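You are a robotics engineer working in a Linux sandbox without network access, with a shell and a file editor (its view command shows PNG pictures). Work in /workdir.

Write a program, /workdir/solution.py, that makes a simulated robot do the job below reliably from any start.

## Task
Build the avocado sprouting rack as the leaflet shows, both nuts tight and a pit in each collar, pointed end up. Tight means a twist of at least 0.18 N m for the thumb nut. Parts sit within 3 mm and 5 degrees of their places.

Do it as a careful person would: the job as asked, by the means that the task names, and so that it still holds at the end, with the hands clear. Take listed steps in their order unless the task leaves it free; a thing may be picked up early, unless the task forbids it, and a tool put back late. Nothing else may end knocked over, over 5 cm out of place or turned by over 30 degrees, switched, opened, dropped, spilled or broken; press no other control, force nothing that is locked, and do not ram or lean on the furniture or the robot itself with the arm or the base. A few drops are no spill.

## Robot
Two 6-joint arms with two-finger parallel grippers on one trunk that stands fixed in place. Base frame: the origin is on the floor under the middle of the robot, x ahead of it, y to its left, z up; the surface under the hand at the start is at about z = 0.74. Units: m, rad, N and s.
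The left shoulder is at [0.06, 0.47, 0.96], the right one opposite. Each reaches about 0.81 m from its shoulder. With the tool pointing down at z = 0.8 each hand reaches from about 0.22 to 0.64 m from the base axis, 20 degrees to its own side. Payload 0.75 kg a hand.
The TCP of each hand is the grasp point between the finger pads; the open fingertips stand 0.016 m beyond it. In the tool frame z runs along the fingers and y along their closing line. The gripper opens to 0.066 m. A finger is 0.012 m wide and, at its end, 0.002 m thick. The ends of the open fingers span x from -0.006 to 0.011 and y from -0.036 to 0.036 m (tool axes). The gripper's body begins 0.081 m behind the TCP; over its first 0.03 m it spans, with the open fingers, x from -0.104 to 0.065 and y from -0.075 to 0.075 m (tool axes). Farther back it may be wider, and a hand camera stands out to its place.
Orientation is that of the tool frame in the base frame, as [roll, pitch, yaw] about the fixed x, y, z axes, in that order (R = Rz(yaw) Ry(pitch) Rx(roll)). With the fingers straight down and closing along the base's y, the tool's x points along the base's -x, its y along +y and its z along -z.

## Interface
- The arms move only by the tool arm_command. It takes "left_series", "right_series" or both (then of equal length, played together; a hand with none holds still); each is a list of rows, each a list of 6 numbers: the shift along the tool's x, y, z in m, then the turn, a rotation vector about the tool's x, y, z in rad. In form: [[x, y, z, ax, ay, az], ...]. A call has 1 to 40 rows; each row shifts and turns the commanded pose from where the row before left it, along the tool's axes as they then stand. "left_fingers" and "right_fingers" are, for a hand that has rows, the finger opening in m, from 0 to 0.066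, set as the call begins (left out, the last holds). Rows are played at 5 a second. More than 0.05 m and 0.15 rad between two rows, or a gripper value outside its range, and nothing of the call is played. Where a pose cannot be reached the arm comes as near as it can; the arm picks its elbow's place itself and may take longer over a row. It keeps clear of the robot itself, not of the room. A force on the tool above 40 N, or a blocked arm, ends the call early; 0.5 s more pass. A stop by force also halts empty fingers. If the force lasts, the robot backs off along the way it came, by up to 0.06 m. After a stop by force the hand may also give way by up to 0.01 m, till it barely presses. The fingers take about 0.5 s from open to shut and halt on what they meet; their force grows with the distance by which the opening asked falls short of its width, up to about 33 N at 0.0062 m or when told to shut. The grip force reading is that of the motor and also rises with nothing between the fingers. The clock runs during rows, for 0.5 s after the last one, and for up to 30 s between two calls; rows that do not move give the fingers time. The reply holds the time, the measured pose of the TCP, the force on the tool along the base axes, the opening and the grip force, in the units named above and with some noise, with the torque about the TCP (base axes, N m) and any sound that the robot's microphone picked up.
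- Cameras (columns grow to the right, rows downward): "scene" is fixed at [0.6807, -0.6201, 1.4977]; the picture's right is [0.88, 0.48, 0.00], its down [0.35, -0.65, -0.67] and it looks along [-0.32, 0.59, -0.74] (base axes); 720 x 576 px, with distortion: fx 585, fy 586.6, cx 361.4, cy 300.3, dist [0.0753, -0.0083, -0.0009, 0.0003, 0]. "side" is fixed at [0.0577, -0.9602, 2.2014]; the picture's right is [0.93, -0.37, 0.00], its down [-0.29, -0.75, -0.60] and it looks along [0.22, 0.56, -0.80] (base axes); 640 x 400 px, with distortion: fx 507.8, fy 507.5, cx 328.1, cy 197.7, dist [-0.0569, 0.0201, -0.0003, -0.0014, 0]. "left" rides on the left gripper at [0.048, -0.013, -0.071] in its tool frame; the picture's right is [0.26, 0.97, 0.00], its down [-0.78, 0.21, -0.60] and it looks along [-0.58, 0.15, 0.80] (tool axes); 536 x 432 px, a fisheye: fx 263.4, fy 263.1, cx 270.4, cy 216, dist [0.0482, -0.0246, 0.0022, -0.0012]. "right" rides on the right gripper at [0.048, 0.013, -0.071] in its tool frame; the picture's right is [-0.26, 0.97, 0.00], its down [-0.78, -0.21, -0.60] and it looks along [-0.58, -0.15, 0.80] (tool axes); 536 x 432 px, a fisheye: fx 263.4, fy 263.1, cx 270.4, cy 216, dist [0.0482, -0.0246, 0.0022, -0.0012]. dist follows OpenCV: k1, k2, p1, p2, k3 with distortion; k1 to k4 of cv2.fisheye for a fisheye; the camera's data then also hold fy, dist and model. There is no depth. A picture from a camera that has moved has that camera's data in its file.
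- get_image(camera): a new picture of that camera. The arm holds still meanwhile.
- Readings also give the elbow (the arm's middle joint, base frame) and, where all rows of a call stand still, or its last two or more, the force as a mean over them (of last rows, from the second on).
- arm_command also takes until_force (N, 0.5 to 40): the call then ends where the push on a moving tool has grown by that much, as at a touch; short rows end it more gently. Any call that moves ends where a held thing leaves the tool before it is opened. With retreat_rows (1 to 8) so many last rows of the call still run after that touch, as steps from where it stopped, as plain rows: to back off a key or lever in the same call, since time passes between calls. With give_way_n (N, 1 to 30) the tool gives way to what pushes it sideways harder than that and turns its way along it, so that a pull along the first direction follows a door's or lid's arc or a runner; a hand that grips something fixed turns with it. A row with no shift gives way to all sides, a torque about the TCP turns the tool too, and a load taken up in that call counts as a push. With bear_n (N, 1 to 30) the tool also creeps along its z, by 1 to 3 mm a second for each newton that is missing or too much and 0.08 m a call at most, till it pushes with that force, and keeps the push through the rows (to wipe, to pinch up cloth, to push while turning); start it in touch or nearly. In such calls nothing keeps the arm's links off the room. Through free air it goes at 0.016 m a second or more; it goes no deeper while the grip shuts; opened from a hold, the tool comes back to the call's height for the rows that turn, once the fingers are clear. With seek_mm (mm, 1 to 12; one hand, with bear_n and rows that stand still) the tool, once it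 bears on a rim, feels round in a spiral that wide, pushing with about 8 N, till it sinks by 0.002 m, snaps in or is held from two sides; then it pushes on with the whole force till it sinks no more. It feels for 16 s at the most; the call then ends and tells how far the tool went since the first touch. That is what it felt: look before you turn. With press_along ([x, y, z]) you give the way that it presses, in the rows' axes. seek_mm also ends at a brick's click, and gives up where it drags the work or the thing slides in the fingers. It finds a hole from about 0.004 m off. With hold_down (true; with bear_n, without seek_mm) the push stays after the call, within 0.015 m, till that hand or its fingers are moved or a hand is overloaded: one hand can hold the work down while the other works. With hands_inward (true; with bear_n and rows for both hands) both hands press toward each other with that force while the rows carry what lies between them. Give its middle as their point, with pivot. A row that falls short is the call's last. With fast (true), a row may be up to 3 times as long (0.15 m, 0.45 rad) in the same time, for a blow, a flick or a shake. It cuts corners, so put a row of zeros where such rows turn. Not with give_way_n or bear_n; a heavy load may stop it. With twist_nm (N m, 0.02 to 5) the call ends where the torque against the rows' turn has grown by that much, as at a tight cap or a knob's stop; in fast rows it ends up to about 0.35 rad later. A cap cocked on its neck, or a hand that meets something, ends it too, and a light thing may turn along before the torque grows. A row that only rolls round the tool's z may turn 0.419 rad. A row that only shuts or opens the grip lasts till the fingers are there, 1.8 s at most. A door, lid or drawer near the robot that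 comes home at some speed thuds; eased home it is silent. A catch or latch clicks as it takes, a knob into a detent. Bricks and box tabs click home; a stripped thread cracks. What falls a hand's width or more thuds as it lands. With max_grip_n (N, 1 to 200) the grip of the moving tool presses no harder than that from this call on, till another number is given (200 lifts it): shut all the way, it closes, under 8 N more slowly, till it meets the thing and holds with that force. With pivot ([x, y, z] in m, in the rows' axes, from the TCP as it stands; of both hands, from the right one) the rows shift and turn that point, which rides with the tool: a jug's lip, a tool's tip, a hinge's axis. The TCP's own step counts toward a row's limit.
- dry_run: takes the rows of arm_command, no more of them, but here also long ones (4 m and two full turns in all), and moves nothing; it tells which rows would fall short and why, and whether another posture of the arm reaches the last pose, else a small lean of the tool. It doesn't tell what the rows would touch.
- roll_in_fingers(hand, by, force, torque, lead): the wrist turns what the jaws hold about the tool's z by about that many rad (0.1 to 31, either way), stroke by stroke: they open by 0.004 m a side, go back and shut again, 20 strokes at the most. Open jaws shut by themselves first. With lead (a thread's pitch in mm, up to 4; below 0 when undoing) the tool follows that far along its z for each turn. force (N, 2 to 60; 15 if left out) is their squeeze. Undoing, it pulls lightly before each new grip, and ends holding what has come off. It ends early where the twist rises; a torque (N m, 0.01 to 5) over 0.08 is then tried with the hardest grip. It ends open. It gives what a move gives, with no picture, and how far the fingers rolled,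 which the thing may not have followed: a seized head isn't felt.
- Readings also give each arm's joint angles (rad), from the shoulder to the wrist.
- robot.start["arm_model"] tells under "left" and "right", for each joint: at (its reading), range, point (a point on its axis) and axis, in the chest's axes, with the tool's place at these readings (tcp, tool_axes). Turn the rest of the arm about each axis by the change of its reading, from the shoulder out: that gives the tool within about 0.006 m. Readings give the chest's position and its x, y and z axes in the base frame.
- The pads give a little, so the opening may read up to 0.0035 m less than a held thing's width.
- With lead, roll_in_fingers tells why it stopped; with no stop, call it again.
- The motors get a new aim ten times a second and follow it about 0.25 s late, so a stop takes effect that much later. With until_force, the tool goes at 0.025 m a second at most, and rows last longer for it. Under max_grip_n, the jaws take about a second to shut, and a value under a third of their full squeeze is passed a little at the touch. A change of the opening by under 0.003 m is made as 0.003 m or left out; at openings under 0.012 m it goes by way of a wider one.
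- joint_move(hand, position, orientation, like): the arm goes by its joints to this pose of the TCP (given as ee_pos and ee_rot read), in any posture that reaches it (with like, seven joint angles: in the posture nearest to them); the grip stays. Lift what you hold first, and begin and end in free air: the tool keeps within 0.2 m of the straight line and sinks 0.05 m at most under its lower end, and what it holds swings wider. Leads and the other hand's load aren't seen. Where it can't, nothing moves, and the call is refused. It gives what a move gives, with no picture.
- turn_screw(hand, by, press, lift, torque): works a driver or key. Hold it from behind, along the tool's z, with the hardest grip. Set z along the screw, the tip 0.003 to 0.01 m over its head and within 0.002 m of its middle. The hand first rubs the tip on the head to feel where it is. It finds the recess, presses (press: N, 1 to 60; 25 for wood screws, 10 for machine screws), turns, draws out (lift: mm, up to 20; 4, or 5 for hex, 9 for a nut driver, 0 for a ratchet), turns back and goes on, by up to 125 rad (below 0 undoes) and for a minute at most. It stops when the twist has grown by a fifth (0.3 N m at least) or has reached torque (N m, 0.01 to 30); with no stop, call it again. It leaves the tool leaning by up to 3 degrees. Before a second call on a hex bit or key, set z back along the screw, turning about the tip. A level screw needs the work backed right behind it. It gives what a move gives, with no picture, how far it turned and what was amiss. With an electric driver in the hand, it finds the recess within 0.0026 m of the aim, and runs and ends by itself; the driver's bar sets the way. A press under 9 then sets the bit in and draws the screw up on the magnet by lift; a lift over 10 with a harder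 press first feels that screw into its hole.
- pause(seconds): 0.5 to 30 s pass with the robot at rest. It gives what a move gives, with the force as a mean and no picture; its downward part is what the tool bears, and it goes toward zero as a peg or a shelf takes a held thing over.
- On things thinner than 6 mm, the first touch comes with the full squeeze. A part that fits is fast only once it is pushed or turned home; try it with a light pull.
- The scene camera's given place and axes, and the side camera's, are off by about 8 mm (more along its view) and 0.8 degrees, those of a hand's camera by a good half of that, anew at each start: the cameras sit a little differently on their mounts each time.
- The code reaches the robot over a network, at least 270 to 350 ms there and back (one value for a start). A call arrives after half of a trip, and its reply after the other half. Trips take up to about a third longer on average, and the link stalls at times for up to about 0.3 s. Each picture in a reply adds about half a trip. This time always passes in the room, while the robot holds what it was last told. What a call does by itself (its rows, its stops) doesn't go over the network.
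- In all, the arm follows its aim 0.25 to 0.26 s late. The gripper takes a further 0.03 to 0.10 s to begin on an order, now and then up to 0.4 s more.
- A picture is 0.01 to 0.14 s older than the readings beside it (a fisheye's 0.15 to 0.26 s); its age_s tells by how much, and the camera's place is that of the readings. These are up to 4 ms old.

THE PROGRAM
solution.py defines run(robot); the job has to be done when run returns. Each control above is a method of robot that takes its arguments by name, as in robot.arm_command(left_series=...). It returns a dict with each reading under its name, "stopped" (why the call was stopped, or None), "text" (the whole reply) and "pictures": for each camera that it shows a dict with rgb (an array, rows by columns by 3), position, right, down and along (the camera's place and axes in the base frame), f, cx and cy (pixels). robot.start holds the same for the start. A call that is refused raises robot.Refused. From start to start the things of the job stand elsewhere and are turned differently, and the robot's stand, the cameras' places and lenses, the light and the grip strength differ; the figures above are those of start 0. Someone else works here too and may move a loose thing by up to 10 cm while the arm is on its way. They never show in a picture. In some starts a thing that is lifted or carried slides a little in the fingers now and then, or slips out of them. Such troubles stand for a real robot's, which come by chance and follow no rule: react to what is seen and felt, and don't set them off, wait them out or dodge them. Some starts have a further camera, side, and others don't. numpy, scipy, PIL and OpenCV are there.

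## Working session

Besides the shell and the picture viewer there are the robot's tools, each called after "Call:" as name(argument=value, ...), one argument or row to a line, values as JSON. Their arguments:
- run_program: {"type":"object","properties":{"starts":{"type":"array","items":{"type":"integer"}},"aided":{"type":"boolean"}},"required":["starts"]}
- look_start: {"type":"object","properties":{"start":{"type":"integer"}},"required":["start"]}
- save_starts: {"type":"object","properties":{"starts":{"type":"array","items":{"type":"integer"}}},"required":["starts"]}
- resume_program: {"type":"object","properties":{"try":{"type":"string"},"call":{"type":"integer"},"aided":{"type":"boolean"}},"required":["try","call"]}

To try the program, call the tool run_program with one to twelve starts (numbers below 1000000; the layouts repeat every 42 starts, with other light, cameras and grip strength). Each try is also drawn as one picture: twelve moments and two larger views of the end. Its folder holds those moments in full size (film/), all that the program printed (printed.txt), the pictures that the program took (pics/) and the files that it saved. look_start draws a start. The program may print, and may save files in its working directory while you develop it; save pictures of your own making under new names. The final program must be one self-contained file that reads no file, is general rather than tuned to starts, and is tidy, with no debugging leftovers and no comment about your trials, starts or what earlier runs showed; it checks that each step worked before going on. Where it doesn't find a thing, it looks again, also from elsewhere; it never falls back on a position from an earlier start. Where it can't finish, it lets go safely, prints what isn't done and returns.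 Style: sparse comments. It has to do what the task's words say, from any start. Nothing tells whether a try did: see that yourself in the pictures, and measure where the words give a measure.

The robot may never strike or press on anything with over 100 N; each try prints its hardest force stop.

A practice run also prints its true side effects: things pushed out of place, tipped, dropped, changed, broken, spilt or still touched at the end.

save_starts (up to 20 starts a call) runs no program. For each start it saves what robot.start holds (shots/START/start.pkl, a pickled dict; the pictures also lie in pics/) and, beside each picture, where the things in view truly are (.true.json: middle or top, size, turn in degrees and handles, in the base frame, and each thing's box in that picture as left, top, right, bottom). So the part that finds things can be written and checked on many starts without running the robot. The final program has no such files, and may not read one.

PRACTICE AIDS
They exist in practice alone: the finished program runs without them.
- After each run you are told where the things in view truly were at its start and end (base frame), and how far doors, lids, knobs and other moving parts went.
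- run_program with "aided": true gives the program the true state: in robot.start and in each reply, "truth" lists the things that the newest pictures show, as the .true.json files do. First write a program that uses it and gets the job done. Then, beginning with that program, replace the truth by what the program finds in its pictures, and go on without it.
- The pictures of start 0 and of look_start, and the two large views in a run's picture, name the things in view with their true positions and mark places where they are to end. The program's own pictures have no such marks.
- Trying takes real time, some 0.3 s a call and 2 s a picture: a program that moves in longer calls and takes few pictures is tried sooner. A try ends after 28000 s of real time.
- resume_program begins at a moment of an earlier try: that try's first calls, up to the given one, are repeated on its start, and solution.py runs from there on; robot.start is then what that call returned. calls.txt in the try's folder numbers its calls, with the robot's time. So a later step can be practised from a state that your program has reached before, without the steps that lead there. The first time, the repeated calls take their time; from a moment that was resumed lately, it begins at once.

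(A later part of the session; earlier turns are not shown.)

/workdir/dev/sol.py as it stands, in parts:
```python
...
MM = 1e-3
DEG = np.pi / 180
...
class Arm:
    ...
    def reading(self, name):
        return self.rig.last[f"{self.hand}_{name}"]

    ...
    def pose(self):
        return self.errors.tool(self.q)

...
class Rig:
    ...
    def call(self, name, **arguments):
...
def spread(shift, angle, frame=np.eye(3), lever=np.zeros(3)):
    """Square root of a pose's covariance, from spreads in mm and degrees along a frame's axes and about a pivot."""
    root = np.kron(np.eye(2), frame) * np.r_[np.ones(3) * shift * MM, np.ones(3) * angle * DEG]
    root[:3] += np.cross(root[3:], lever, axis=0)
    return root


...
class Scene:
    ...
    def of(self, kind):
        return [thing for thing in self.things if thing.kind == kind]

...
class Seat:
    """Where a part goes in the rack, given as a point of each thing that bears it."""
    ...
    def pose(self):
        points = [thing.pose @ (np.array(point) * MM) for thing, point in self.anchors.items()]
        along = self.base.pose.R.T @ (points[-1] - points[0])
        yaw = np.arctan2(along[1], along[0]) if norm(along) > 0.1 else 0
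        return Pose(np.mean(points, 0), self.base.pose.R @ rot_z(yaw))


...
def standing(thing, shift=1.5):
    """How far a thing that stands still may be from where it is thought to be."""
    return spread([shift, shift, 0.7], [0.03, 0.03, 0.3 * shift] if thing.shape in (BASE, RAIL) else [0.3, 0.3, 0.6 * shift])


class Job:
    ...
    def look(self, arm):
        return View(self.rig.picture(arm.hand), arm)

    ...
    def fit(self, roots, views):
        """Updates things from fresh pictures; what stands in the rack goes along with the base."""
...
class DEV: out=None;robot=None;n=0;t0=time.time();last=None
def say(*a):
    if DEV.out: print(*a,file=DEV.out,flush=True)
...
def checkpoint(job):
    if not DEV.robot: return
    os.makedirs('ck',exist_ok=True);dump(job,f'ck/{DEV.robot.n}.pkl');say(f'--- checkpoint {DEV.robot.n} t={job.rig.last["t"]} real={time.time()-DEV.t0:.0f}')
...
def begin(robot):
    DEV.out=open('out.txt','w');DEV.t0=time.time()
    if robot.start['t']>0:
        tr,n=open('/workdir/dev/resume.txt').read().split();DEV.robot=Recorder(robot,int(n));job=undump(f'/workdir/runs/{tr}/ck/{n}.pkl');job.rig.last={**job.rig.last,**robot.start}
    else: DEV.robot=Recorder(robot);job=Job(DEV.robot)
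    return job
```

```bash
cd /workdir && cat src/k_job.py; cat dev/hooks.py dev/t_job.py dev/t_x.py dev/build.py dev/fake.py dev/ov.py; cat dev/resume.txt
```

```text
# ---------------------------------------------------------------- the job

# Tool poses (x, y towards the own side, z, heading, tilt) from which each hand surveys the table.
SURVEY = [(0.33, 0.17, 1.0, 0, 0), (0.33, 0.36, 0.98, 0, 0), (0.4, 0.42, 0.97, 50, 15), (0.52, 0.36, 0.98, -40, 10),
          (0.52, 0.25, 0.97, 10, 30), (0.4, 0.22, 0.96, 90, 0), (0.42, 0.1, 0.96, 120, 5), (0.45, 0.02, 0.95, 50, 35),
          (0.36, 0.0, 0.95, 10, 20), (0.34, 0.08, 0.95, -45, 0), (0.3, 0.2, 0.95, -90, 0), (0.3, 0.3, 0.95, -20, 25),
          (0.3, 0.28, 1.05, 40, -20), (0.45, 0.33, 0.95, 150, 0), (0.4, 0.15, 0.94, 70, 40), (0.34, 0.33, 1.0, 30, 0)]


def ring(pose, radius, z=0.0):
    a = np.arange(8) * np.pi / 4
    return pose @ np.c_[radius * np.cos(a), radius * np.sin(a), np.full(8, z)]


def standing(thing, shift=1.5):
    """How far a thing that stands still may be from where it is thought to be."""
    return spread([shift, shift, 0.7], [0.03, 0.03, 0.3 * shift] if thing.shape in (BASE, RAIL) else [0.3, 0.3, 0.6 * shift])


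class Job:
    def __init__(self, robot):
        self.rig, self.scene = Rig(robot), Scene()
        self.arms, self.planner = self.rig.arms, Planner(self.scene)

    def other(self, arm):
        return self.arms[OTHER[arm.hand]]

    def travel(self, arm, goal, **options):
        arm.follow(self.planner.route(arm, goal, self.other(arm)), **options)

    def park(self, arm):
        home = tool_pose([0.3, -0.38 * SIDE[arm.hand], 1.02], 0)
        if norm(home.minus(arm.pose)) > 0.03:
            self.travel(arm, home, fingers=OPEN)

    def look(self, arm):
        return View(self.rig.picture(arm.hand), arm)

    def survey(self):
        for arm in self.arms.values():
            arm.move(tool_pose([*arm.pose.p[:2], max(1.02, arm.pose.p[2])], 0))
            self.park(arm)
        views = []
        for hand, arm in self.arms.items():
            for x, y, z, heading, tilt in SURVEY:
                arm.move(tool_pose([x, -SIDE[hand] * y, z], SIDE[hand] * heading * DEG, tilt * DEG), 0.03)
                views.append(self.look(arm))
            self.park(arm)
        landmarks = Calibration(views, {hand: arm.errors for hand, arm in self.arms.items()}).points
        for hand, arm in self.arms.items():
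            own = [view for view in views if view.hand == hand]
            arm.white = table_colour(own)
            for view in own:
                view.white = arm.white
        self.scene.discover(views)
        if self.scene.missing():
            raise Failed(f"parts not found: {self.scene.missing()}")
        self.scene.map(views, landmarks)

    def fit(self, roots, views):
        """Updates things from fresh pictures; what stands in the rack goes along with the base."""
        things, before = self.scene.things, {thing: thing.pose for thing in roots}
        views = [copy.copy(view) for view in views]
        for thing, root in roots.items():
            search(thing, views, root, things)
        refine(roots, views, things)
        lost = [thing for thing in roots if not is_there(thing, views, things)]
        show(roots, before, views, things)  # dev
        for thing in lost:
            thing.pose = before[thing]
        return lost

    def measure(self, arm, seat, watcher=None):
        """Finds how the held part sits in the fingers and where its seat is."""
        views = [self.look(a) for a in (arm, watcher) if a]
        thing, tool = arm.held, arm.errors.tool(views[0].q)
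        thing.pose = tool @ arm.hold.inv
        roots = {support: standing(support) for support in seat.supports}
        roots[thing] = spread([2, 0.7, 2], [1, 3, 1], tool.R, thing.pose.p - tool @ PAD)
        lost = self.fit(roots, views)
        arm.hold = thing.pose.inv @ tool
        if lost:
            raise Failed(f"the {lost[0].kind} is not where it should be")

    def pick(self, arm, thing, hold):
        grip = GRIPS[thing.shape]
        tool = thing.pose @ hold
        above = (thing.pose @ thing.shape.hull)[:, 2].max() + 0.022 - (tool @ TIP)[2]
        self.travel(arm, within_reach(arm.hand, tool.shifted(UP * above)), fingers=OPEN)
        if self.fit({thing: standing(thing, 2.5)}, [self.look(arm)]):
            raise Failed(f"the {thing.kind} is not where it was")
        tool = thing.pose @ hold
        arm.move(tool.shifted(UP * (above - 0.015)), 0.01, fingers=grip.opening * MM)
        arm.settle(tool.shifted(UP * (above - 0.015)), 2 * MM, tries=3)
        arm.move(tool.shifted(UP * 2 * MM), 0.008)
        arm.settle(tool.shifted(UP * MM), 0.9 * MM, tries=5)
        arm.fingers(0, 6, max_grip_n=grip.force)
        say('    shut', arm.width, arm.reading('grip_force'), ((arm.pose.p - tool.p) / MM).round(1))  # dev
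        if arm.width < 0.012:
            raise Failed(f"the fingers missed the {thing.kind}")
        off = (arm.pose.inv @ (tool @ PAD))[1]
        arm.held, arm.hold = thing, thing.pose.inv @ arm.pose @ Pose([0, off, 0])
        depth, thing.seat = thing.seat.depth if thing.seat else 0, None
        arm.move(arm.pose.shifted(UP * (0.025 + depth)), 0.005)

    def deliver(self, arm, stops):
        thing = arm.held
        cost, seat, turned = self.planner.delivery(arm.hand, thing, arm.hold, stops)
        if seat is None:
            raise Failed(f"the {thing.kind} cannot be set down as it is held")
        say(f'  deliver {thing.kind} by {arm.hand} to', (seat.pose.p / MM).round(), f'cost {cost:.1f}')  # dev

        def goal(height):
            return (seat.pose @ turned @ arm.hold).shifted(UP * height)

        self.travel(arm, goal(seat.depth + 0.012))
        watcher = self.watch(arm, seat, goal) if seat.supports else None
        self.measure(arm, seat, watcher)
        self.insert(arm, seat, goal, watcher)
        self.release(arm)
        thing.pose = seat.pose @ turned
        views = [self.look(a) for a in (arm, watcher) if a]
        lost = self.fit({thing: spread([1.5, 1.5, 2], 2)}, views)
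        off = thing.pose.minus(seat.pose @ turned)
        say('  placed off', (off[:3] / MM).round(1), (off[3:] / DEG).round(1))  # dev
        if watcher:
            self.park(watcher)
        if lost:
            raise Failed(f"the {thing.kind} did not stay where it was set")
        if seat.supports:
            thing.seat = seat

    def watch(self, arm, seat, goal):
        """Brings the free hand to where it sees the part go in."""
        thing, watcher = arm.held, self.other(arm)
        hands = [Thing("hand", gripper(GRIPS[thing.shape].opening), goal(z)) for z in (seat.depth + 0.005, 0, seat.depth + 0.05)]
        if thing.shape is RAIL:
            place = seat.pose @ Pose([-np.sign(arm.hold.p[0] + SIDE[arm.hand] * MM) * SOCKETS[1] * MM, 0, 0])
        else:
            place = seat.pose
        points = np.vstack([ring(place, min(thing.shape.box[1, 1], 0.02), seat.depth + z) for z in (2 * MM, 0.02)])
        eyes = [] if thing.shape is RAIL else [goal(seat.depth) @ arm.errors.mount.p]
        self.travel(watcher, self.planner.viewpoint(watcher, points, [thing, *seat.supports], hands, eyes), fingers=OPEN)
        return watcher

    def insert(self, arm, seat, goal, watcher):
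        thing = arm.held
        feet = np.array([[x * MM, 0, 0] for x in (SOCKETS if thing.shape is RAIL else [0])])
        for attempt in range(10):
            if seat.supports:
                arm.move(goal(seat.depth + 5 * MM), 0.005)
                arm.settle(goal(seat.depth + 5 * MM), 2 * seat.aim, arm.hold.inv @ feet, 3)
                self.measure(arm, seat, watcher)
            arm.settle(goal(seat.depth + 3 * MM), seat.aim, arm.hold.inv @ feet)
            for height in [seat.depth - 7 * MM] * int(seat.depth > 0.01) + [-2.5 * MM]:
                arm.move(goal(height), 0.003, free=False)
                behind = (arm.pose @ PAD - goal(max(height, 0)) @ PAD)
                say(f'    sunk to {height / MM:.0f}:', (behind / MM).round(1), arm.reading('contact_force'))  # dev
                if behind[2] > 4.5 * MM:
                    break
            arm.relax()
            if not seat.supports:
                return
            self.measure(arm, seat, watcher)
            gap = (thing.pose @ feet)[:, 2] - seat.pose.p[2]
            say('    gap', (gap / MM).round(1))  # dev
            if gap.max() < 2.5 * MM:
                return
        raise Failed(f"the {thing.kind} does not go in")

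    def release(self, arm):
        thing, arm.held = arm.held, None
        arm.fingers(GRIPS[thing.shape].opening * MM)
        above = (thing.pose @ thing.shape.hull)[:, 2].max() + 0.01 - (arm.pose @ TIP)[2]
        arm.move(within_reach(arm.hand, arm.pose.shifted(UP * above)), 0.008)
        arm.move(within_reach(arm.hand, arm.pose.shifted(UP * 0.012)), fingers=OPEN)

    def bring(self, kind, seat):
        loose = [thing for thing in self.scene.of(kind) if not thing.seat]
        thing = min(loose, key=lambda t: t.pose.p[0] + 0.2 * abs(t.pose.p[1]))
        for attempt in range(3):
            checkpoint(self)  # dev
            stops = self.planner.stops(thing, seat)
            cost, hand, hold = self.planner.pick(thing, stops)
            say(f'pick {kind} by {hand} cost {cost:.1f} tilt {180 - hold.lean / DEG:.0f} heading {(thing.pose @ hold).yaw / DEG % 360 - 180:.0f}')  # dev
            arm = self.arms[hand]
            self.park(self.other(arm))
            self.pick(arm, thing, hold)
            self.deliver(arm, stops)
            if thing.seat:
                return thing
        raise Failed(f"the {kind} is not in its place")

    def seats(self):
        """The leaflet's steps in their order; each seat is worked out when its turn has come."""
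        base, placed = self.scene.of("base")[0], self.placed
        for x in SOCKETS:
            yield ("post", x), Seat(base, {base: (x, 0, 6.5)}, 15, 0.7)
        posts = [placed["post", x] for x in SOCKETS]
        yield ("rail", 0), Seat(base, dict.fromkeys(posts, (0, 0, 75)), 22, 0.8)

    def build(self):
        if not self.scene.things:
            self.survey()
            self.placed = {}
        for (kind, x), seat in self.seats():
            if (kind, x) not in self.placed:
                self.placed[kind, x] = self.bring(kind, seat)
        checkpoint(self)  # dev


import pickle,os,time,sys,traceback
np.set_printoptions(precision=4,suppress=True,linewidth=200)
class DEV: out=None;robot=None;n=0;t0=time.time();last=None
def say(*a):
    if DEV.out: print(*a,file=DEV.out,flush=True)
class Recorder:
    def __init__(s,robot,n=0):
        s._r=robot; s.start=robot.start; s.Refused=robot.Refused; s.n=n; s.f=open('calls.log','w')
    def __getattr__(s,n):
        def f(**k):
            r=getattr(s._r,n)(**k); s.n+=1
            if n!='get_image': print(s.n,n,{a:(len(b) if 'series' in a else b) for a,b in k.items()},'|',' '.join(l for l in r['text'].split('\n') if not l.startswith(('chest','left_elbow','right_elbow')) and 'allow a turn' not in l),file=s.f,flush=True)
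            extra=[l for l in r['text'].split('\n') if n!='get_image' and not l.startswith(('chest','left_','right_','t:')) and 'allow a turn' not in l]
            if r.get('stopped') or extra: say(f'   [#{s.n} {n}]',r.get('stopped'),extra)
            return r
        return f
def _names(): return {k:v for k,v in globals().items() if isinstance(v,Shape) or (isinstance(v,type) and v.__module__==Pose.__module__)}
class _P(pickle.Pickler):
    def persistent_id(s,o):
        if isinstance(o,Recorder): return 'robot'
        if isinstance(o,Gripper): return 'gripper'
        if isinstance(o,(Shape,type)):
            for k,v in _names().items():
                if v is o: return k
class _U(pickle.Unpickler):
    def persistent_load(s,k): return DEV.robot if k=='robot' else gripper(66) if k=='gripper' else globals()[k]
def dump(o,path):
    with open(path,'wb') as f:_P(f).dump(o)
def undump(path): return _U(open(path,'rb')).load()
def checkpoint(job):
    if not DEV.robot: return
    os.makedirs('ck',exist_ok=True);dump(job,f'ck/{DEV.robot.n}.pkl');say(f'--- checkpoint {DEV.robot.n} t={job.rig.last["t"]} real={time.time()-DEV.t0:.0f}')
def overlay(v,things,others,size=400,gamma=.7,centre=None,radius=None):
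    t=things[-1];c=t.middle if centre is None else centre;r=radius or norm(t.shape.box[1]-t.shape.box[0])/2+.008
    uv=v.project(c+r*np.r_[np.eye(3),-np.eye(3)])
    lo=np.maximum(uv.min(0),0);hi=np.minimum(uv.max(0),[536,432]);c=(lo+hi)/2;s=size/max((hi-lo).max(),20)
    A=np.float32([[s,0,size/2-s*c[0]],[0,s,size/2-s*c[1]]])
    im=cv2.warpAffine((255*(v.rgb/255)**gamma).astype(np.uint8),A,(size,size),flags=cv2.INTER_CUBIC)
    for t in things:
        o=t.outline(v,others)
        if len(o[0])==0: continue
        e=t.edges(v,o,3);off,st=e.nearest()
        for p,g in zip((e.at-c)*s+size/2,st*np.exp(-off**2)): cv2.circle(im,(int(round(p[0])),int(round(p[1]))),1,(0,255,0) if g>.4 else (255,0,60),-1)
    return im
def show(roots,before,views,things):
    if not DEV.robot: return
    n=DEV.robot.n;os.makedirs('ov',exist_ok=True)
    r=lambda v:' '.join(f'{x:.1f}' for x in v)
    say(f'      fit#{n}',' | '.join(f'{t.kind} {t.support:.2f}/{t.seen}/{t.tint:.2f} [{r((t.middle-before[t]@t.shape.box.mean(0))/MM)}] [{r(t.pose.minus(before[t])[3:]/DEG)}]' for t in roots))
    cv2.imwrite(f'ov/{n}.jpg',np.hstack([overlay(v,list(roots),things) for v in views[:4]])[...,::-1])
    W=[copy.copy(v) for v in views]
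    for v in W: v.rgb=v.rgb.astype(np.uint8)
    dump((roots,before,W,things),f'ov/{n}.pkl')
_send=Arm.send
def _logged(s,orders,*a,**k):
    q0,o0=s.q,s.order;r=_send(s,orders,*a,**k)
    if DEV.robot:
        with open('servo.log','a') as f: print(DEV.robot.n,int(s.hand=='left'),len(orders),int(s.held is not None),sys._getframe(1).f_code.co_name,*(f'{x:.5f}' for x in np.r_[q0,o0,orders[max(len(orders)-4,0)],s.order,s.q]),file=f)
    return r
Arm.send=_logged
def begin(robot):
    DEV.out=open('out.txt','w');DEV.t0=time.time()
    if robot.start['t']>0:
        tr,n=open('/workdir/dev/resume.txt').read().split();DEV.robot=Recorder(robot,int(n));job=undump(f'/workdir/runs/{tr}/ck/{n}.pkl');job.rig.last={**job.rig.last,**robot.start}
    else: DEV.robot=Recorder(robot);job=Job(DEV.robot)
    return job
def run(robot):
    job=begin(robot)
    try: job.build()
    except Exception: say(traceback.format_exc());print(traceback.format_exc()[-300:])
def st(a,m): say(m,'#%d'%DEV.robot.n,(a.pose.p/MM).round(1),round(a.pose.yaw/DEG),'w',a.width,'g',a.reading('grip_force'),'F',a.reading('contact_force'),'T',a.reading('torque'),'lead',(a.lead*1e3).round())
def run(robot):
    job=begin(robot);a=job.arms['right'];o=job.arms['left'];S=job.scene;base=S.of('base')[0];post=job.placed['post',152]
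    try:
        nut=min(S.of('nut'),key=lambda t:abs(t.pose.p[1]))
        seat=Seat(base,{post:(0,0,87)},10,.7);stops=job.planner.stops(nut,seat)
        cost,hand,hold=job.planner.pick(nut,stops);say(cost,hand,hold.lean/DEG)
        job.pick(a,nut,hold)
        cost,seat,turned=job.planner.delivery(a.hand,nut,a.hold,stops)
        goal=lambda h:(seat.pose@turned@a.hold).shifted(UP*h)
        job.travel(a,goal(.022));w=job.watch(a,seat,goal);job.measure(a,seat,w)
        a.move(goal(.015),.005);a.settle(goal(.015),1.4*MM,a.hold.inv@np.zeros((1,3)),3);job.measure(a,seat,w)
        a.settle(goal(.013),.6*MM,a.hold.inv@np.zeros((1,3)));say('hold',a.hold.inv.p/MM,180-a.hold.lean/DEG)
        for h in (.008,.005):
            a.move(goal(h),.003,free=False);st(a,'down');job.measure(a,seat,w);say('   nut',(nut.pose.p-seat.pose.p)/MM)
        checkpoint(job)
        for k in range(2):
            job.rig.call('roll_in_fingers',hand='right',by=6.3,force=15,lead=1.0);st(a,'rolled')
            a.held=None
            job.fit({nut:spread([1,1,3],1),post:standing(post)},[job.look(a),job.look(o)]);say('   nut',(nut.pose.p-seat.pose.p)/MM)
    except Exception: say(traceback.format_exc()[-300:])
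"""build.py [devfile]: src/*.py + dev/hooks.py + tail -> solution.py; `build.py final` strips the dev lines"""
import glob,sys
s=''.join(open(f).read() for f in sorted(glob.glob('/workdir/src/*.py'))).rstrip()+'\n'
hooks=open('/workdir/dev/hooks.py').read()
open('/workdir/dev/sol.py','w').write(s+'\n\n'+hooks)
if sys.argv[1:]==['final']: s=''.join(l for l in s.splitlines(True) if not l.rstrip().endswith('# dev'))
else: s+='\n\n'+hooks+''.join('\n\n'+open(f).read() for f in (sys.argv[1:] or ['/workdir/dev/t_job.py']))
open('/workdir/solution.py','w').write(s)
"""kinematic dry run of the whole job on truth layouts"""
from offl import *
import sol,json
from colstat import SH
KIND={'slate':'base','walnut':'rail','rack':'post','glass':'vase','avocado':'pit'}
class Fake:
    Refused=Exception
    def __init__(s,start): s.start=start;s.last=dict(start);s.n=0;s.rows=0;s.pose={h:tool_reading(start,h) for h in SIDE}
    def arm_command(s,**k):
        s.n+=1;r=s.last=dict(s.last)
        for h in SIDE:
            if h+'_series' not in k: continue
            a=s.job.arms[h];s.rows+=len(k[h+'_series']);q=a.order+a.sag(a.order)-np.clip(a.lead,-FRICTION,FRICTION)*0;T=forward(h,q)
            if (q<Q_LOW).any() or (q>Q_HIGH).any(): print('LIMIT',q)
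            r[h+'_ee_pos']=T.p;r[h+'_ee_rot']=Rotation.from_matrix(T.R).as_euler('xyz');g=SIDE[h];r[h+'_joint angles']=[g*q[0],q[1],0,q[2],g*q[3],q[4],g*q[5]]
            if h+'_fingers' in k: r[h+'_grip_width']=k[h+'_fingers'] or s.job.width
        r['stopped']=None;return r
class Dry(Job):
    def look(s,arm): v=View.__new__(View);v.q=arm.q;return v
    def fit(s,roots,views,*a,**k): return []
    def pick(s,arm,thing,hold): s.width=max(.02,2*thing.shape.box[1,1] if thing.shape is not RAIL else 0);Job.pick(s,arm,thing,hold)
def setup(n):
    st=pickle.load(open(f'/workdir/shots/{n}/start.pkl','rb'));R=Fake(st);J=R.job=Dry(R);S=J.scene
    for t in json.load(open(f'/workdir/shots/{n}/pics/000_scene.true.json'))['things']+sum((json.load(open(f'/workdir/shots/{n}/pics/000_{c}.true.json'))['things'] for c in SIDE),[]):
        k=t['name'].split()[0];k=KIND.get(k,k)
        if k in SH and all(norm(u.pose.p[:2]-t['centre'][:2])>.01 for u in S.things): S.things.append(Thing(k,SH[k],upright([*t['centre'][:2],t['foot_top_z'][0]],t['yaw']*DEG)))
    for t in S.of('post'): S.things.append(Thing('nut',NUT,upright([*(t.pose@[0,-.07,0])[:2],.744])))
    a,b=(p.pose for p in S.of('post'));S.things.append(Thing('holder',HOLDER,upright((a.p+b.p)/2,np.arctan2(*(b.p-a.p)[1::-1]))))
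    base=S.of('base')[0].pose;G=grid(*BENCH,TABLE);edge=min(base.p[0]-.15,.32)
    S.bare=np.maximum(np.minimum(G[...,0]-edge,.17-abs(G[...,1]-base.p[1])),0)
    J.placed={}
    for a in J.arms.values(): a.move(tool_pose([*a.pose.p[:2],1.02],0));J.park(a)
    return J,R
def one(n):
    sol.FRICTION[:]=1e-6
    J,R=setup(n);sol.DEV.out=open(f'/workdir/tmp/dry{n}.txt','w');t=time.time();miss=J.scene.missing()
    try: J.build();res='ok'
    except Failed as e: res=str(e)
    L=open(f'/workdir/tmp/dry{n}.txt').read().split('\n')
    return f'{n} {miss or ""} {res} {time.time()-t:.0f}s calls {R.n} rows {R.rows} minslack {min(int(l.split()[5]) for l in L if "route" in l)} '+' '.join('{}{}:{}/{}'.format(w[1][:2],w[3][0].upper(),w[7],w[5]) for w in (l.split() for l in L if l.startswith('pick')))
if __name__=='__main__':
    from multiprocessing import Pool
    for r in Pool(2).imap(one,list(map(int,sys.argv[1:])) or range(20)): print(r,flush=True)
"""ov.py run n1 n2 ... -> tmp/a.png"""
import sys,glob,cv2,numpy as np
d=glob.glob(f'/workdir/runs/{sys.argv[1]}*')[0];T=[]
for n in sys.argv[2:]:
    im=cv2.imread(f'{d}/ov/{n}.jpg')
    for k in range(im.shape[1]//400): t=im[:,400*k:400*k+400].copy();cv2.putText(t,n,(4,18),0,.6,(0,255,255),2);T.append(t)
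c=min(4,len(T));T+=[0*T[0]]*(-len(T)%c)
cv2.imwrite('/workdir/tmp/a.png',np.vstack([np.hstack(T[i:i+c]) for i in range(0,len(T),c)]))
017_start0 225
```

View /workdir/start0/pics/000_scene.png

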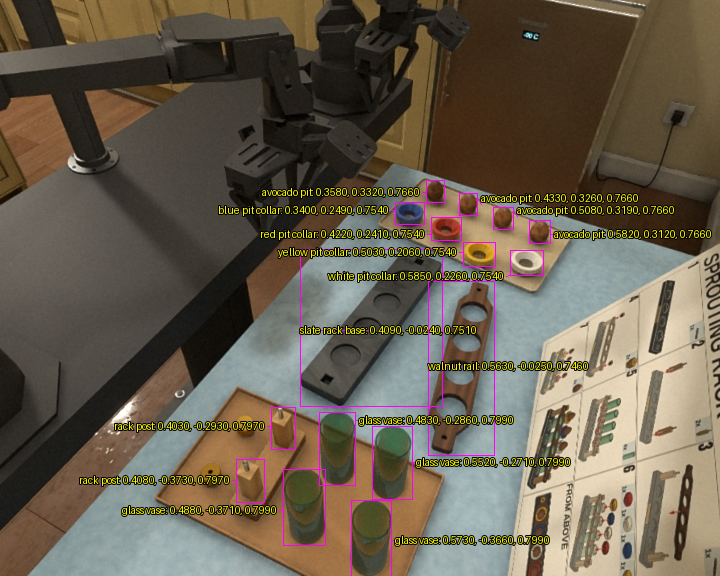

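```bash
cd /workdir && grep -v route runs/018*/out.txt | tail -30; tail -3 runs/018*/calls.log
```

```text
0.12225961214410463 right 180.0
      fit#227 nut 0.71/94/0.31 [-0.1 0.3 -0.7] [-0.1 -0.3 -0.1]
      settled 0 [ 0.5 -1.6  1.3]
      settled 0 [ 0.3 -0.2  1.1]
    shut 0.0252 12.5 [0.2 0.1 1.9]
      fit#235 post 0.80/63/0.26 [-1.1 -0.5 0.2] [0.1 -0.3 0.5] | nut 0.77/125/0.43 [-0.8 -1.0 2.4] [-2.2 2.1 -0.5]
      settled 0 [ 0.6  0.6 -0.9]
      fit#238 post 0.79/68/0.35 [0.4 -0.2 0.4] [-0.0 -0.1 0.0] | nut 0.75/128/0.50 [0.1 0.0 -0.1] [-0.2 -0.2 0.1]
      settled 2 [-0.2  0.4  0.5]
hold [ 1.9075 -0.2042 25.7682] 2.906314125175612
down #241 [ 396.9 -181.8  869.3] -139 w 0.0252 g 12.2 F [0.3, 0.3, 1.1] T [-0.03, 0.09, 0.05] lead [-3. 12.  7.  1.  4.  0.]
      fit#243 post 0.88/62/0.33 [0.1 0.2 -0.2] [-0.1 -0.0 -0.1] | nut 0.78/126/0.53 [-0.0 0.0 0.1] [0.3 0.0 0.3]
   nut [ 1.4034 -0.4154  9.0751]
down #244 [ 397.  -181.5  866.2] -139 w 0.0252 g 12.6 F [-0.4, -0.3, 1.6] T [0.08, -0.07, 0.0] lead [ 4. 11.  7.  0.  1.  6.]
      fit#246 post 0.88/60/0.39 [0.0 -0.3 -0.3] [0.0 0.2 -0.4] | nut 0.77/126/0.50 [-0.3 -0.2 0.1] [-2.3 3.0 -0.0]
   nut [ 0.3033 -0.6507  6.357 ]
--- checkpoint 246 t=515.7 real=40
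   [#247 roll_in_fingers] None ['fingers rolled: 6.301', 'strokes: 4']
rolled #247 [ 397.2 -181.3  866.3] -138 w 0.04 g 0.0 F [-0.8, -1.0, -0.7] T [-0.07, 0.02, 0.04] lead [ 2.  6. 15.  5. -9.  4.]
      fit#249 nut 0.68/158/0.49 [-1.1 -0.2 -1.0] [1.2 -0.3 -0.1] | post 0.76/59/0.32 [-0.3 0.4 0.2] [-0.0 -0.2 -2.0]
   nut [-0.2926 -0.5076  5.5234]
   [#250 roll_in_fingers] None ['fingers rolled: 6.301', 'strokes: 4']
rolled #250 [ 397.4 -183.2  864.8] -138 w 0.0389 g 0.2 F [0.4, 0.2, -1.0] T [-0.03, 0.05, 0.03] lead [ 6.  5. 11.  4. -7. 15.]
      fit#252 nut 0.71/160/0.54 [0.2 -0.2 -1.4] [0.3 -0.0 -0.2] | post 0.74/60/0.29 [-0.1 -0.4 0.2] [-0.1 -0.1 -0.1]
   nut [ 0.0265 -0.3024  3.9369]
244 arm_command {'right_series': 3} | t: 515.7 left_ee_pos: [0.4233, -0.0412, 0.9056] left_ee_rot: [3.103, 0.928, 1.207] left_contact_force: [-2.5, 2.9, 1.1] left_torque: [0.01, 0.01, -0.04] left_grip_width: 0.0659 left_grip_force: 0.1 left_joint angles: [0.716, 0.831, 0.0, 1.054, 1.0, 1.066, -1.63] right_ee_pos: [0.3989, -0.1697, 0.8668] right_ee_rot: [3.124, 0.099, -2.414] right_contact_force: [-0.4, -0.3, 1.6] right_torque: [0.08, -0.07, 0.0] right_grip_width: 0.0252 right_grip_force: 12.6 right_joint angles: [0.717, 0.4, 0.0, 1.684, 0.021, 0.958, -0.024]
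247 roll_in_fingers {'hand': 'right', 'by': 6.3, 'force': 15, 'lead': 1.0} | t: 545.5 left_ee_pos: [0.4228, -0.0423, 0.9047] left_ee_rot: [3.102, 0.929, 1.204] left_contact_force: [-0.6, 0.7, 1.0] left_mean force: [-0.53, 0.51, 0.17] left_torque: [0.01, 0.04, -0.02] left_grip_width: 0.0659 left_grip_force: 0.0 left_joint angles: [0.717, 0.836, 0.0, 1.051, 1.002, 1.066, -1.63] right_ee_pos: [0.3991, -0.1695, 0.8668] right_ee_rot: [3.128, 0.092, -2.411] right_contact_force: [-0.8, -1.0, -0.7] right_mean force: [-1.11, -1.1, 0.25] right_torque: [-0.07, 0.02, 0.04] right_grip_width: 0.04 right_grip_force: 0.0 right_joint angles: [0.719, 0.405, 0.0, 1.676, 0.017, 0.969, -0.023] fingers rolled: 6.301 strokes: 4
250 roll_in_fingers {'hand': 'right', 'by': 6.3, 'force': 15, 'lead': 1.0} | t: 576.2 left_ee_pos: [0.4224, -0.0428, 0.9036] left_ee_rot: [3.103, 0.929, 1.204] left_contact_force: [-0.3, 0.0, 0.3] left_mean force: [-0.34, 0.2, -0.02] left_torque: [0.0, -0.02, -0.05] left_grip_width: 0.0659 left_grip_force: 0.0 left_joint angles: [0.719, 0.838, 0.0, 1.049, 1.002, 1.066, -1.632] right_ee_pos: [0.3993, -0.1714, 0.8653] right_ee_rot: [3.128, 0.089, -2.405] right_contact_force: [0.4, 0.2, -1.0] right_mean force: [0.05, -0.14, -0.3] right_torque: [-0.03, 0.05, 0.03] right_grip_width: 0.0389 right_grip_force: 0.2 right_joint angles: [0.716, 0.407, 0.0, 1.679, 0.017, 0.969, -0.031] fingers rolled: 6.301 strokes: 4
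```

```bash
cd /workdir && cat > dev/t_x.py <<'EOF'
def st(a,m): say(m,'#%d'%DEV.robot.n,(a.pose.p/MM).round(1),round(a.pose.yaw/DEG),'w',a.width,'g',a.reading('grip_force'),'F',a.reading('contact_force'),'T',a.reading('torque'),'lead',(a.lead*1e3).round())
def run(robot):
    job=begin(robot);a=job.arms['right'];o=job.arms['left'];S=job.scene;base=S.of('base')[0];post=job.placed['post',152];rail=S.of('rail')[0]
    try:
        nut=a.held;a.held=None
        seat=Seat(base,{post:(0,0,87)},10,.7)
        for k,by in enumerate((18.9,12.6,12.6,6.3)):
            r=job.rig.call('roll_in_fingers',hand='right',by=by,force=15,lead=1.0,torque=0.3);st(a,'rolled');say(r['text'])
            job.fit({nut:spread([1,1,3],1),post:standing(post),rail:standing(rail),base:standing(base)},[job.look(a),job.look(o)]);say('   nut',(nut.pose.p-seat.pose.p)/MM)
            if 'rolled: %.1f'%by not in r['text']: break
    except Exception: say(traceback.format_exc()[-300:])
EOF
python3 dev/build.py dev/t_x.py; echo "018_start0 246" > dev/resume.txt; ls runs | tail -3
```

```text
016_start0
017_start0
018_start0
```

Call:
resume_program(
  try="018_start0",
  call=246,
  aided=true,
)

```text
start 0: the program ran to its end; ended at 581 s after 3 calls; force stops 0; side effects: none; picture: runs/019_start0/film.png
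truly, at the start (base frame, m): slate rack base middle [0.409, -0.024, 0.751], turned -93.0 degrees; walnut rail middle [0.563, -0.025, 0.746], turned -79.0 degrees; rack post middle [0.403, -0.293, 0.797], turned -87.0 degrees; rack post middle [0.408, -0.373, 0.797], turned -87.0 degrees; glass vase middle [0.483, -0.286, 0.799], turned 3.0 degrees; yellow pit collar middle [0.503, 0.206, 0.754], turned 115.0 degrees; avocado pit middle [0.358, 0.332, 0.766], turned -5.0 degrees; glass vase middle [0.488, -0.371, 0.799], turned 3.0 degrees; blue pit collar middle [0.34, 0.249, 0.754], turned -5.0 degrees; avocado pit middle [0.433, 0.326, 0.766], turned -5.0 degrees; glass vase middle [0.552, -0.271, 0.799], turned -86.0 degrees; white pit collar middle [0.585, 0.226, 0.754], turned -5.0 degrees; avocado pit middle [0.508, 0.319, 0.766], turned -5.0 degrees; glass vase middle [0.573, -0.366, 0.799], turned 3.0 degrees; red pit collar middle [0.422, 0.241, 0.754], turned -5.0 degrees; avocado pit middle [0.582, 0.312, 0.766], turned -5.0 degrees
truly, at the end (base frame, m): slate rack base middle [0.409, -0.024, 0.751], turned -93.0 degrees; walnut rail middle [0.408, -0.024, 0.828], turned -93.0 degrees; rack post middle [0.401, -0.175, 0.795], turned -93.0 degrees; glass vase middle [0.483, -0.286, 0.799], turned 3.0 degrees; yellow pit collar middle [0.503, 0.206, 0.754], turned 115.0 degrees; glass vase middle [0.488, -0.371, 0.799], turned 3.0 degrees; blue pit collar middle [0.34, 0.249, 0.754], turned -5.0 degrees; avocado pit middle [0.433, 0.326, 0.766], turned -5.0 degrees; glass vase middle [0.552, -0.271, 0.799], turned -86.0 degrees; white pit collar middle [0.585, 0.226, 0.754], turned -5.0 degrees; avocado pit middle [0.508, 0.319, 0.766], turned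 -5.0 degrees; glass vase middle [0.573, -0.366, 0.799], turned 3.0 degrees; red pit collar middle [0.422, 0.241, 0.754], turned -5.0 degrees; avocado pit middle [0.582, 0.312, 0.766], turned -5.0 degrees; thumb nut middle [0.401, -0.175, 0.847], turned 65.0 degrees; thumb nut middle [0.343, -0.376, 0.754], turned 3.0 degrees
```

```bash
cd /workdir && cat runs/019*/out.txt; ls runs/019*; cat runs/019*/calls.txt | tail -4
```

```text
   [#247 roll_in_fingers] None ['fingers rolled: 18.326', 'strokes: 7']
rolled #247 [ 392.4 -184.   860.9] 75 w 0.0396 g 0.1 F [-1.4, -1.8, 0.2] T [0.02, -0.02, 0.06] lead [   -1.     2.     1.     7.   -12. -2555.]
t: 580.0
left_ee_pos: [0.4224, -0.0427, 0.9035]
left_ee_rot: [3.104, 0.928, 1.204]
left_contact_force: [-0.8, 0.3, -0.1]
left_mean force: [-0.27, 0.3, 0.36]
left_torque: [0.06, 0.01, -0.01]
left_grip_width: 0.0659
left_grip_force: 0.1
left_joint angles: [0.719, 0.838, 0.0, 1.049, 1.002, 1.066, -1.632]
left_elbow: [0.258, 0.2969, 1.1159]
right_ee_pos: [0.3943, -0.1721, 0.8613]
right_ee_rot: [3.112, -0.068, 1.318]
right_contact_force: [-1.4, -1.8, 0.2]
right_mean force: [-1.41, -1.44, -0.5]
right_torque: [0.02, -0.02, 0.06]
right_grip_width: 0.0396
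right_grip_force: 0.1
right_joint angles: [0.723, 0.408, 0.0, 1.689, 0.016, 0.97, 2.538]
right_elbow: [0.1908, -0.3549, 1.2121]
chest position: [0.0, 0.0001, 0.96]
chest axes: [[1.0, 0.0, 0.0], [0.0, 1.0, 0.0], [0.0, 0.0, 1.0]]
fingers rolled: 18.326
strokes: 7
      fit#249 nut 0.64/173/0.69 [-0.0 1.1 -3.1] [2.5 -2.1 -0.2] | post 0.81/19/0.13 [0.6 -0.1 0.0] [0.0 0.0 0.6] | rail 0.75/442/0.66 [-0.3 -0.7 -0.1] [0.0 -0.0 -0.2] | base 0.60/279/0.39 [0.9 0.0 0.1] [0.0 -0.0 -0.1]
   nut [0.6573 0.8922 3.192 ]
calls.log
calls.txt
film
film.png
out.txt
ov
pics
printed.txt
solution.py
246 516.5 s get_image
247 580.0 s roll_in_fingers
248 580.4 s get_image
249 580.9 s get_image
```

```bash
cd /workdir && cat > dev/t_x.py <<'EOF'
def st(a,m): say(m,'#%d'%DEV.robot.n,(a.pose.p/MM).round(1),round(a.pose.yaw/DEG),'w',a.width,'g',a.reading('grip_force'),'F',a.reading('contact_force'),'T',a.reading('torque'),'lead',(a.lead*1e3).round())
def run(robot):
    job=begin(robot);a=job.arms['right'];o=job.arms['left'];S=job.scene;base=S.of('base')[0];post=job.placed['post',152];rail=S.of('rail')[0]
    try:
        nut=a.held;a.held=None
        seat=Seat(base,{post:(0,0,87)},10,.7)
        for k in range(9):
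            r=job.rig.call('roll_in_fingers',hand='right',by=6.3,force=15,lead=1.0,torque=0.3);st(a,'rolled')
            job.fit({nut:spread([1,1,3],1),rail:standing(rail),base:standing(base)},[job.look(a),job.look(o)]);say('   nut',(nut.pose.p-seat.pose.p)/MM)
            if k==3: checkpoint(job)
            if 'rolled: 6.' not in r['text']: break
    except Exception: say(traceback.format_exc()[-300:])
EOF
python3 dev/build.py dev/t_x.py
```

```text
(no output)
```

Call:
resume_program(
  try="018_start0",
  call=246,
  aided=true,
)

```text
start 0: the program ran to its end; ended at 728 s after 21 calls; force stops 0; side effects: sprout nut0 is still touched; picture: runs/020_start0/film.png
truly, at the start (base frame, m): slate rack base middle [0.409, -0.024, 0.751], turned -93.0 degrees; walnut rail middle [0.563, -0.025, 0.746], turned -79.0 degrees; rack post middle [0.403, -0.293, 0.797], turned -87.0 degrees; rack post middle [0.408, -0.373, 0.797], turned -87.0 degrees; glass vase middle [0.483, -0.286, 0.799], turned 3.0 degrees; yellow pit collar middle [0.503, 0.206, 0.754], turned 115.0 degrees; avocado pit middle [0.358, 0.332, 0.766], turned -5.0 degrees; glass vase middle [0.488, -0.371, 0.799], turned 3.0 degrees; blue pit collar middle [0.34, 0.249, 0.754], turned -5.0 degrees; avocado pit middle [0.433, 0.326, 0.766], turned -5.0 degrees; glass vase middle [0.552, -0.271, 0.799], turned -86.0 degrees; white pit collar middle [0.585, 0.226, 0.754], turned -5.0 degrees; avocado pit middle [0.508, 0.319, 0.766], turned -5.0 degrees; glass vase middle [0.573, -0.366, 0.799], turned 3.0 degrees; red pit collar middle [0.422, 0.241, 0.754], turned -5.0 degrees; avocado pit middle [0.582, 0.312, 0.766], turned -5.0 degrees
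truly, at the end (base frame, m): slate rack base middle [0.409, -0.024, 0.751], turned -93.0 degrees; walnut rail middle [0.413, -0.029, 0.839], turned -91.0 degrees; rack post middle [0.406, -0.178, 0.797], turned -93.0 degrees; glass vase middle [0.483, -0.286, 0.799], turned 3.0 degrees; yellow pit collar middle [0.503, 0.206, 0.754], turned 115.0 degrees; avocado pit middle [0.358, 0.332, 0.766], turned -5.0 degrees; glass vase middle [0.488, -0.371, 0.799], turned 3.0 degrees; blue pit collar middle [0.34, 0.249, 0.754], turned -5.0 degrees; avocado pit middle [0.433, 0.326, 0.766], turned -5.0 degrees; glass vase middle [0.552, -0.271, 0.799], turned -86.0 degrees; white pit collar middle [0.585, 0.226, 0.754], turned -5.0 degrees; avocado pit middle [0.508, 0.319, 0.766], turned -5.0 degrees; glass vase middle [0.573, -0.366, 0.799], turned 3.0 degrees; red pit collar middle [0.422, 0.241, 0.754], turned -5.0 degrees; avocado pit middle [0.582, 0.312, 0.766], turned -5.0 degrees; thumb nut middle [0.411, -0.182, 0.845], turned 12.0 degrees
```

```bash
cd /workdir && cat runs/020*/out.txt;  cat runs/020*/calls.txt | tail -4
```

```text
   [#247 roll_in_fingers] None ['fingers rolled: 6.301', 'strokes: 4']
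rolled #247 [ 397.7 -181.5  866.8] -138 w 0.04 g 0.1 F [-1.3, -1.7, 0.0] T [0.0, -0.06, 0.05] lead [  4.   3.  22.   4. -20.  15.]
      fit#249 nut 0.66/163/0.58 [-0.7 0.4 -1.4] [-0.1 -0.8 0.2] | rail 0.75/399/0.66 [-0.4 -1.3 -0.6] [0.0 0.0 -0.1] | base 0.70/275/0.33 [0.1 -0.8 -0.3] [0.0 -0.0 0.0]
   nut [-0.2479 -0.3157  4.9678]
   [#250 roll_in_fingers] None ['fingers rolled: 6.301', 'strokes: 4']
rolled #250 [ 396.7 -182.6  866.8] -137 w 0.0389 g 0.0 F [-1.0, -0.5, -0.1] T [-0.01, -0.01, 0.03] lead [  5.   5.  19.   3. -23.  27.]
      fit#252 nut 0.67/165/0.53 [0.1 0.1 -1.1] [0.5 -0.1 0.3] | rail 0.76/397/0.64 [0.1 -0.3 0.1] [0.0 0.0 0.0] | base 0.69/277/0.32 [0.1 -0.1 0.1] [0.0 -0.0 -0.1]
   nut [-0.1798 -0.1718  3.8985]
   [#253 roll_in_fingers] None ['fingers rolled: 6.301', 'strokes: 4']
rolled #253 [ 393.4 -182.9  860.9] -138 w 0.0389 g 0.1 F [-0.9, -0.2, -0.5] T [0.0, 0.02, 0.0] lead [-1.  7. -8.  6. 10. 16.]
      fit#255 nut 0.65/180/0.63 [-0.3 -0.2 -0.7] [0.1 0.1 -0.3] | rail 0.77/382/0.61 [-0.3 0.7 0.1] [-0.0 0.0 -0.1] | base 0.61/284/0.32 [-0.2 -0.0 0.0] [-0.0 -0.0 -0.1]
   nut [-0.5028 -0.3448  3.1815]
   [#256 roll_in_fingers] None ['fingers rolled: 6.301', 'strokes: 4']
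rolled #256 [ 392.8 -184.9  857.2] -137 w 0.0389 g 0.0 F [-0.4, -0.4, -0.3] T [-0.01, 0.05, 0.03] lead [  2.   9. -26.   6.  32.  27.]
      fit#258 nut 0.66/184/0.59 [0.2 0.5 -0.9] [1.0 0.1 0.8] | rail 0.77/371/0.62 [-0.2 0.2 0.2] [0.0 0.0 -0.1] | base 0.57/280/0.30 [0.3 0.1 0.6] [0.0 -0.0 -0.1]
   nut [-0.3705  0.3201  2.2417]
--- checkpoint 258 t=638.8 real=120
   [#259 roll_in_fingers] None ['fingers rolled: 6.301', 'strokes: 4']
rolled #259 [ 393.4 -185.2  855.5] -137 w 0.0389 g 0.0 F [-0.3, -0.2, -0.1] T [-0.02, 0.03, 0.06] lead [  3.  10. -35.   7.  49.  35.]
      fit#261 nut 0.66/182/0.60 [0.4 -0.0 -1.3] [0.3 -0.2 0.1] | rail 0.76/369/0.61 [0.4 -1.2 -0.2] [-0.0 0.0 0.0] | base 0.58/282/0.28 [0.1 -0.1 -0.4] [0.0 -0.0 0.0]
   nut [0.0799 0.3342 0.9272]
   [#262 roll_in_fingers] None ['fingers rolled: 6.301', 'strokes: 4']
rolled #262 [ 395.4 -183.9  858.7] -136 w 0.0389 g 0.0 F [-1.0, -2.0, 0.3] T [-0.02, -0.03, 0.06] lead [  4.   7. -17.   6.  30.  43.]
      fit#264 nut 0.64/171/0.57 [-0.1 -0.1 -1.1] [-0.3 0.3 0.4] | rail 0.76/377/0.63 [-0.4 0.7 -0.1] [0.0 0.0 0.1] | base 0.64/281/0.33 [0.1 -0.1 0.0] [-0.0 -0.0 -0.0]
   nut [-0.0481  0.2292 -0.2202]
   [#265 roll_in_fingers] the grip shut on nothing ['fingers rolled: 1.379', 'strokes: 2', 'stopped: the grip shut on nothing']
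rolled #265 [ 394.7 -176.2  863. ] 133 w 0.0 g 25.5 F [-3.4, -1.0, 1.1] T [0.0, 0.0, -0.01] lead [   -1.     9.    -4.   -18.    29. -1540.]
      fit#267 nut 0.26/26/0.11 [-0.9 -0.2 3.7] [0.0 0.0 -0.0] | rail 0.15/473/0.45 [0.1 -0.3 0.2] [-0.0 -0.0 -0.2] | base 0.46/249/0.33 [-0.1 1.4 -0.7] [-0.0 -0.0 0.1]
   nut [-0.0481  0.2292 -0.2202]
264 701.5 s get_image
265 727.0 s roll_in_fingers
266 727.4 s get_image
267 727.8 s get_image
```

```bash
cd /workdir && ls runs/020*/pics runs/020*/film; python3 - <<'EOF'
import cv2,glob,numpy as np
f=sorted(glob.glob('/workdir/runs/020_start0/pics/*.png'))[-4:]
print(f)
ims=[cv2.imread(x) for x in f]
im=np.vstack([np.hstack(ims[:2]),np.hstack(ims[2:])])
cv2.imwrite('/workdir/tmp/a.png',(255*(im/255)**.7).astype(np.uint8))
EOF
```

```text
runs/020_start0/film:
00_516s.png
01_545s.png
02_545s.png
03_577s.png
04_577s.png
05_608s.png
06_608s.png
07_670s.png
08_670s.png
09_727s.png
10_727s.png
11_728s.png

runs/020_start0/pics:
292_left.json
292_left.png
295_right.json
295_right.png
296_left.json
296_left.png
299_right.json
299_right.png
300_left.json
300_left.png
303_right.json
303_right.png
304_left.json
304_left.png
306_right.json
306_right.png
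307_left.json
307_left.png
310_right.json
310_right.png
311_left.json
311_left.png
313_right.json
313_right.png
314_left.json
314_left.png
317_right.json
317_right.png
318_left.json
318_left.png
['/workdir/runs/020_start0/pics/313_right.png', '/workdir/runs/020_start0/pics/314_left.png', '/workdir/runs/020_start0/pics/317_right.png', '/workdir/runs/020_start0/pics/318_left.png']
```

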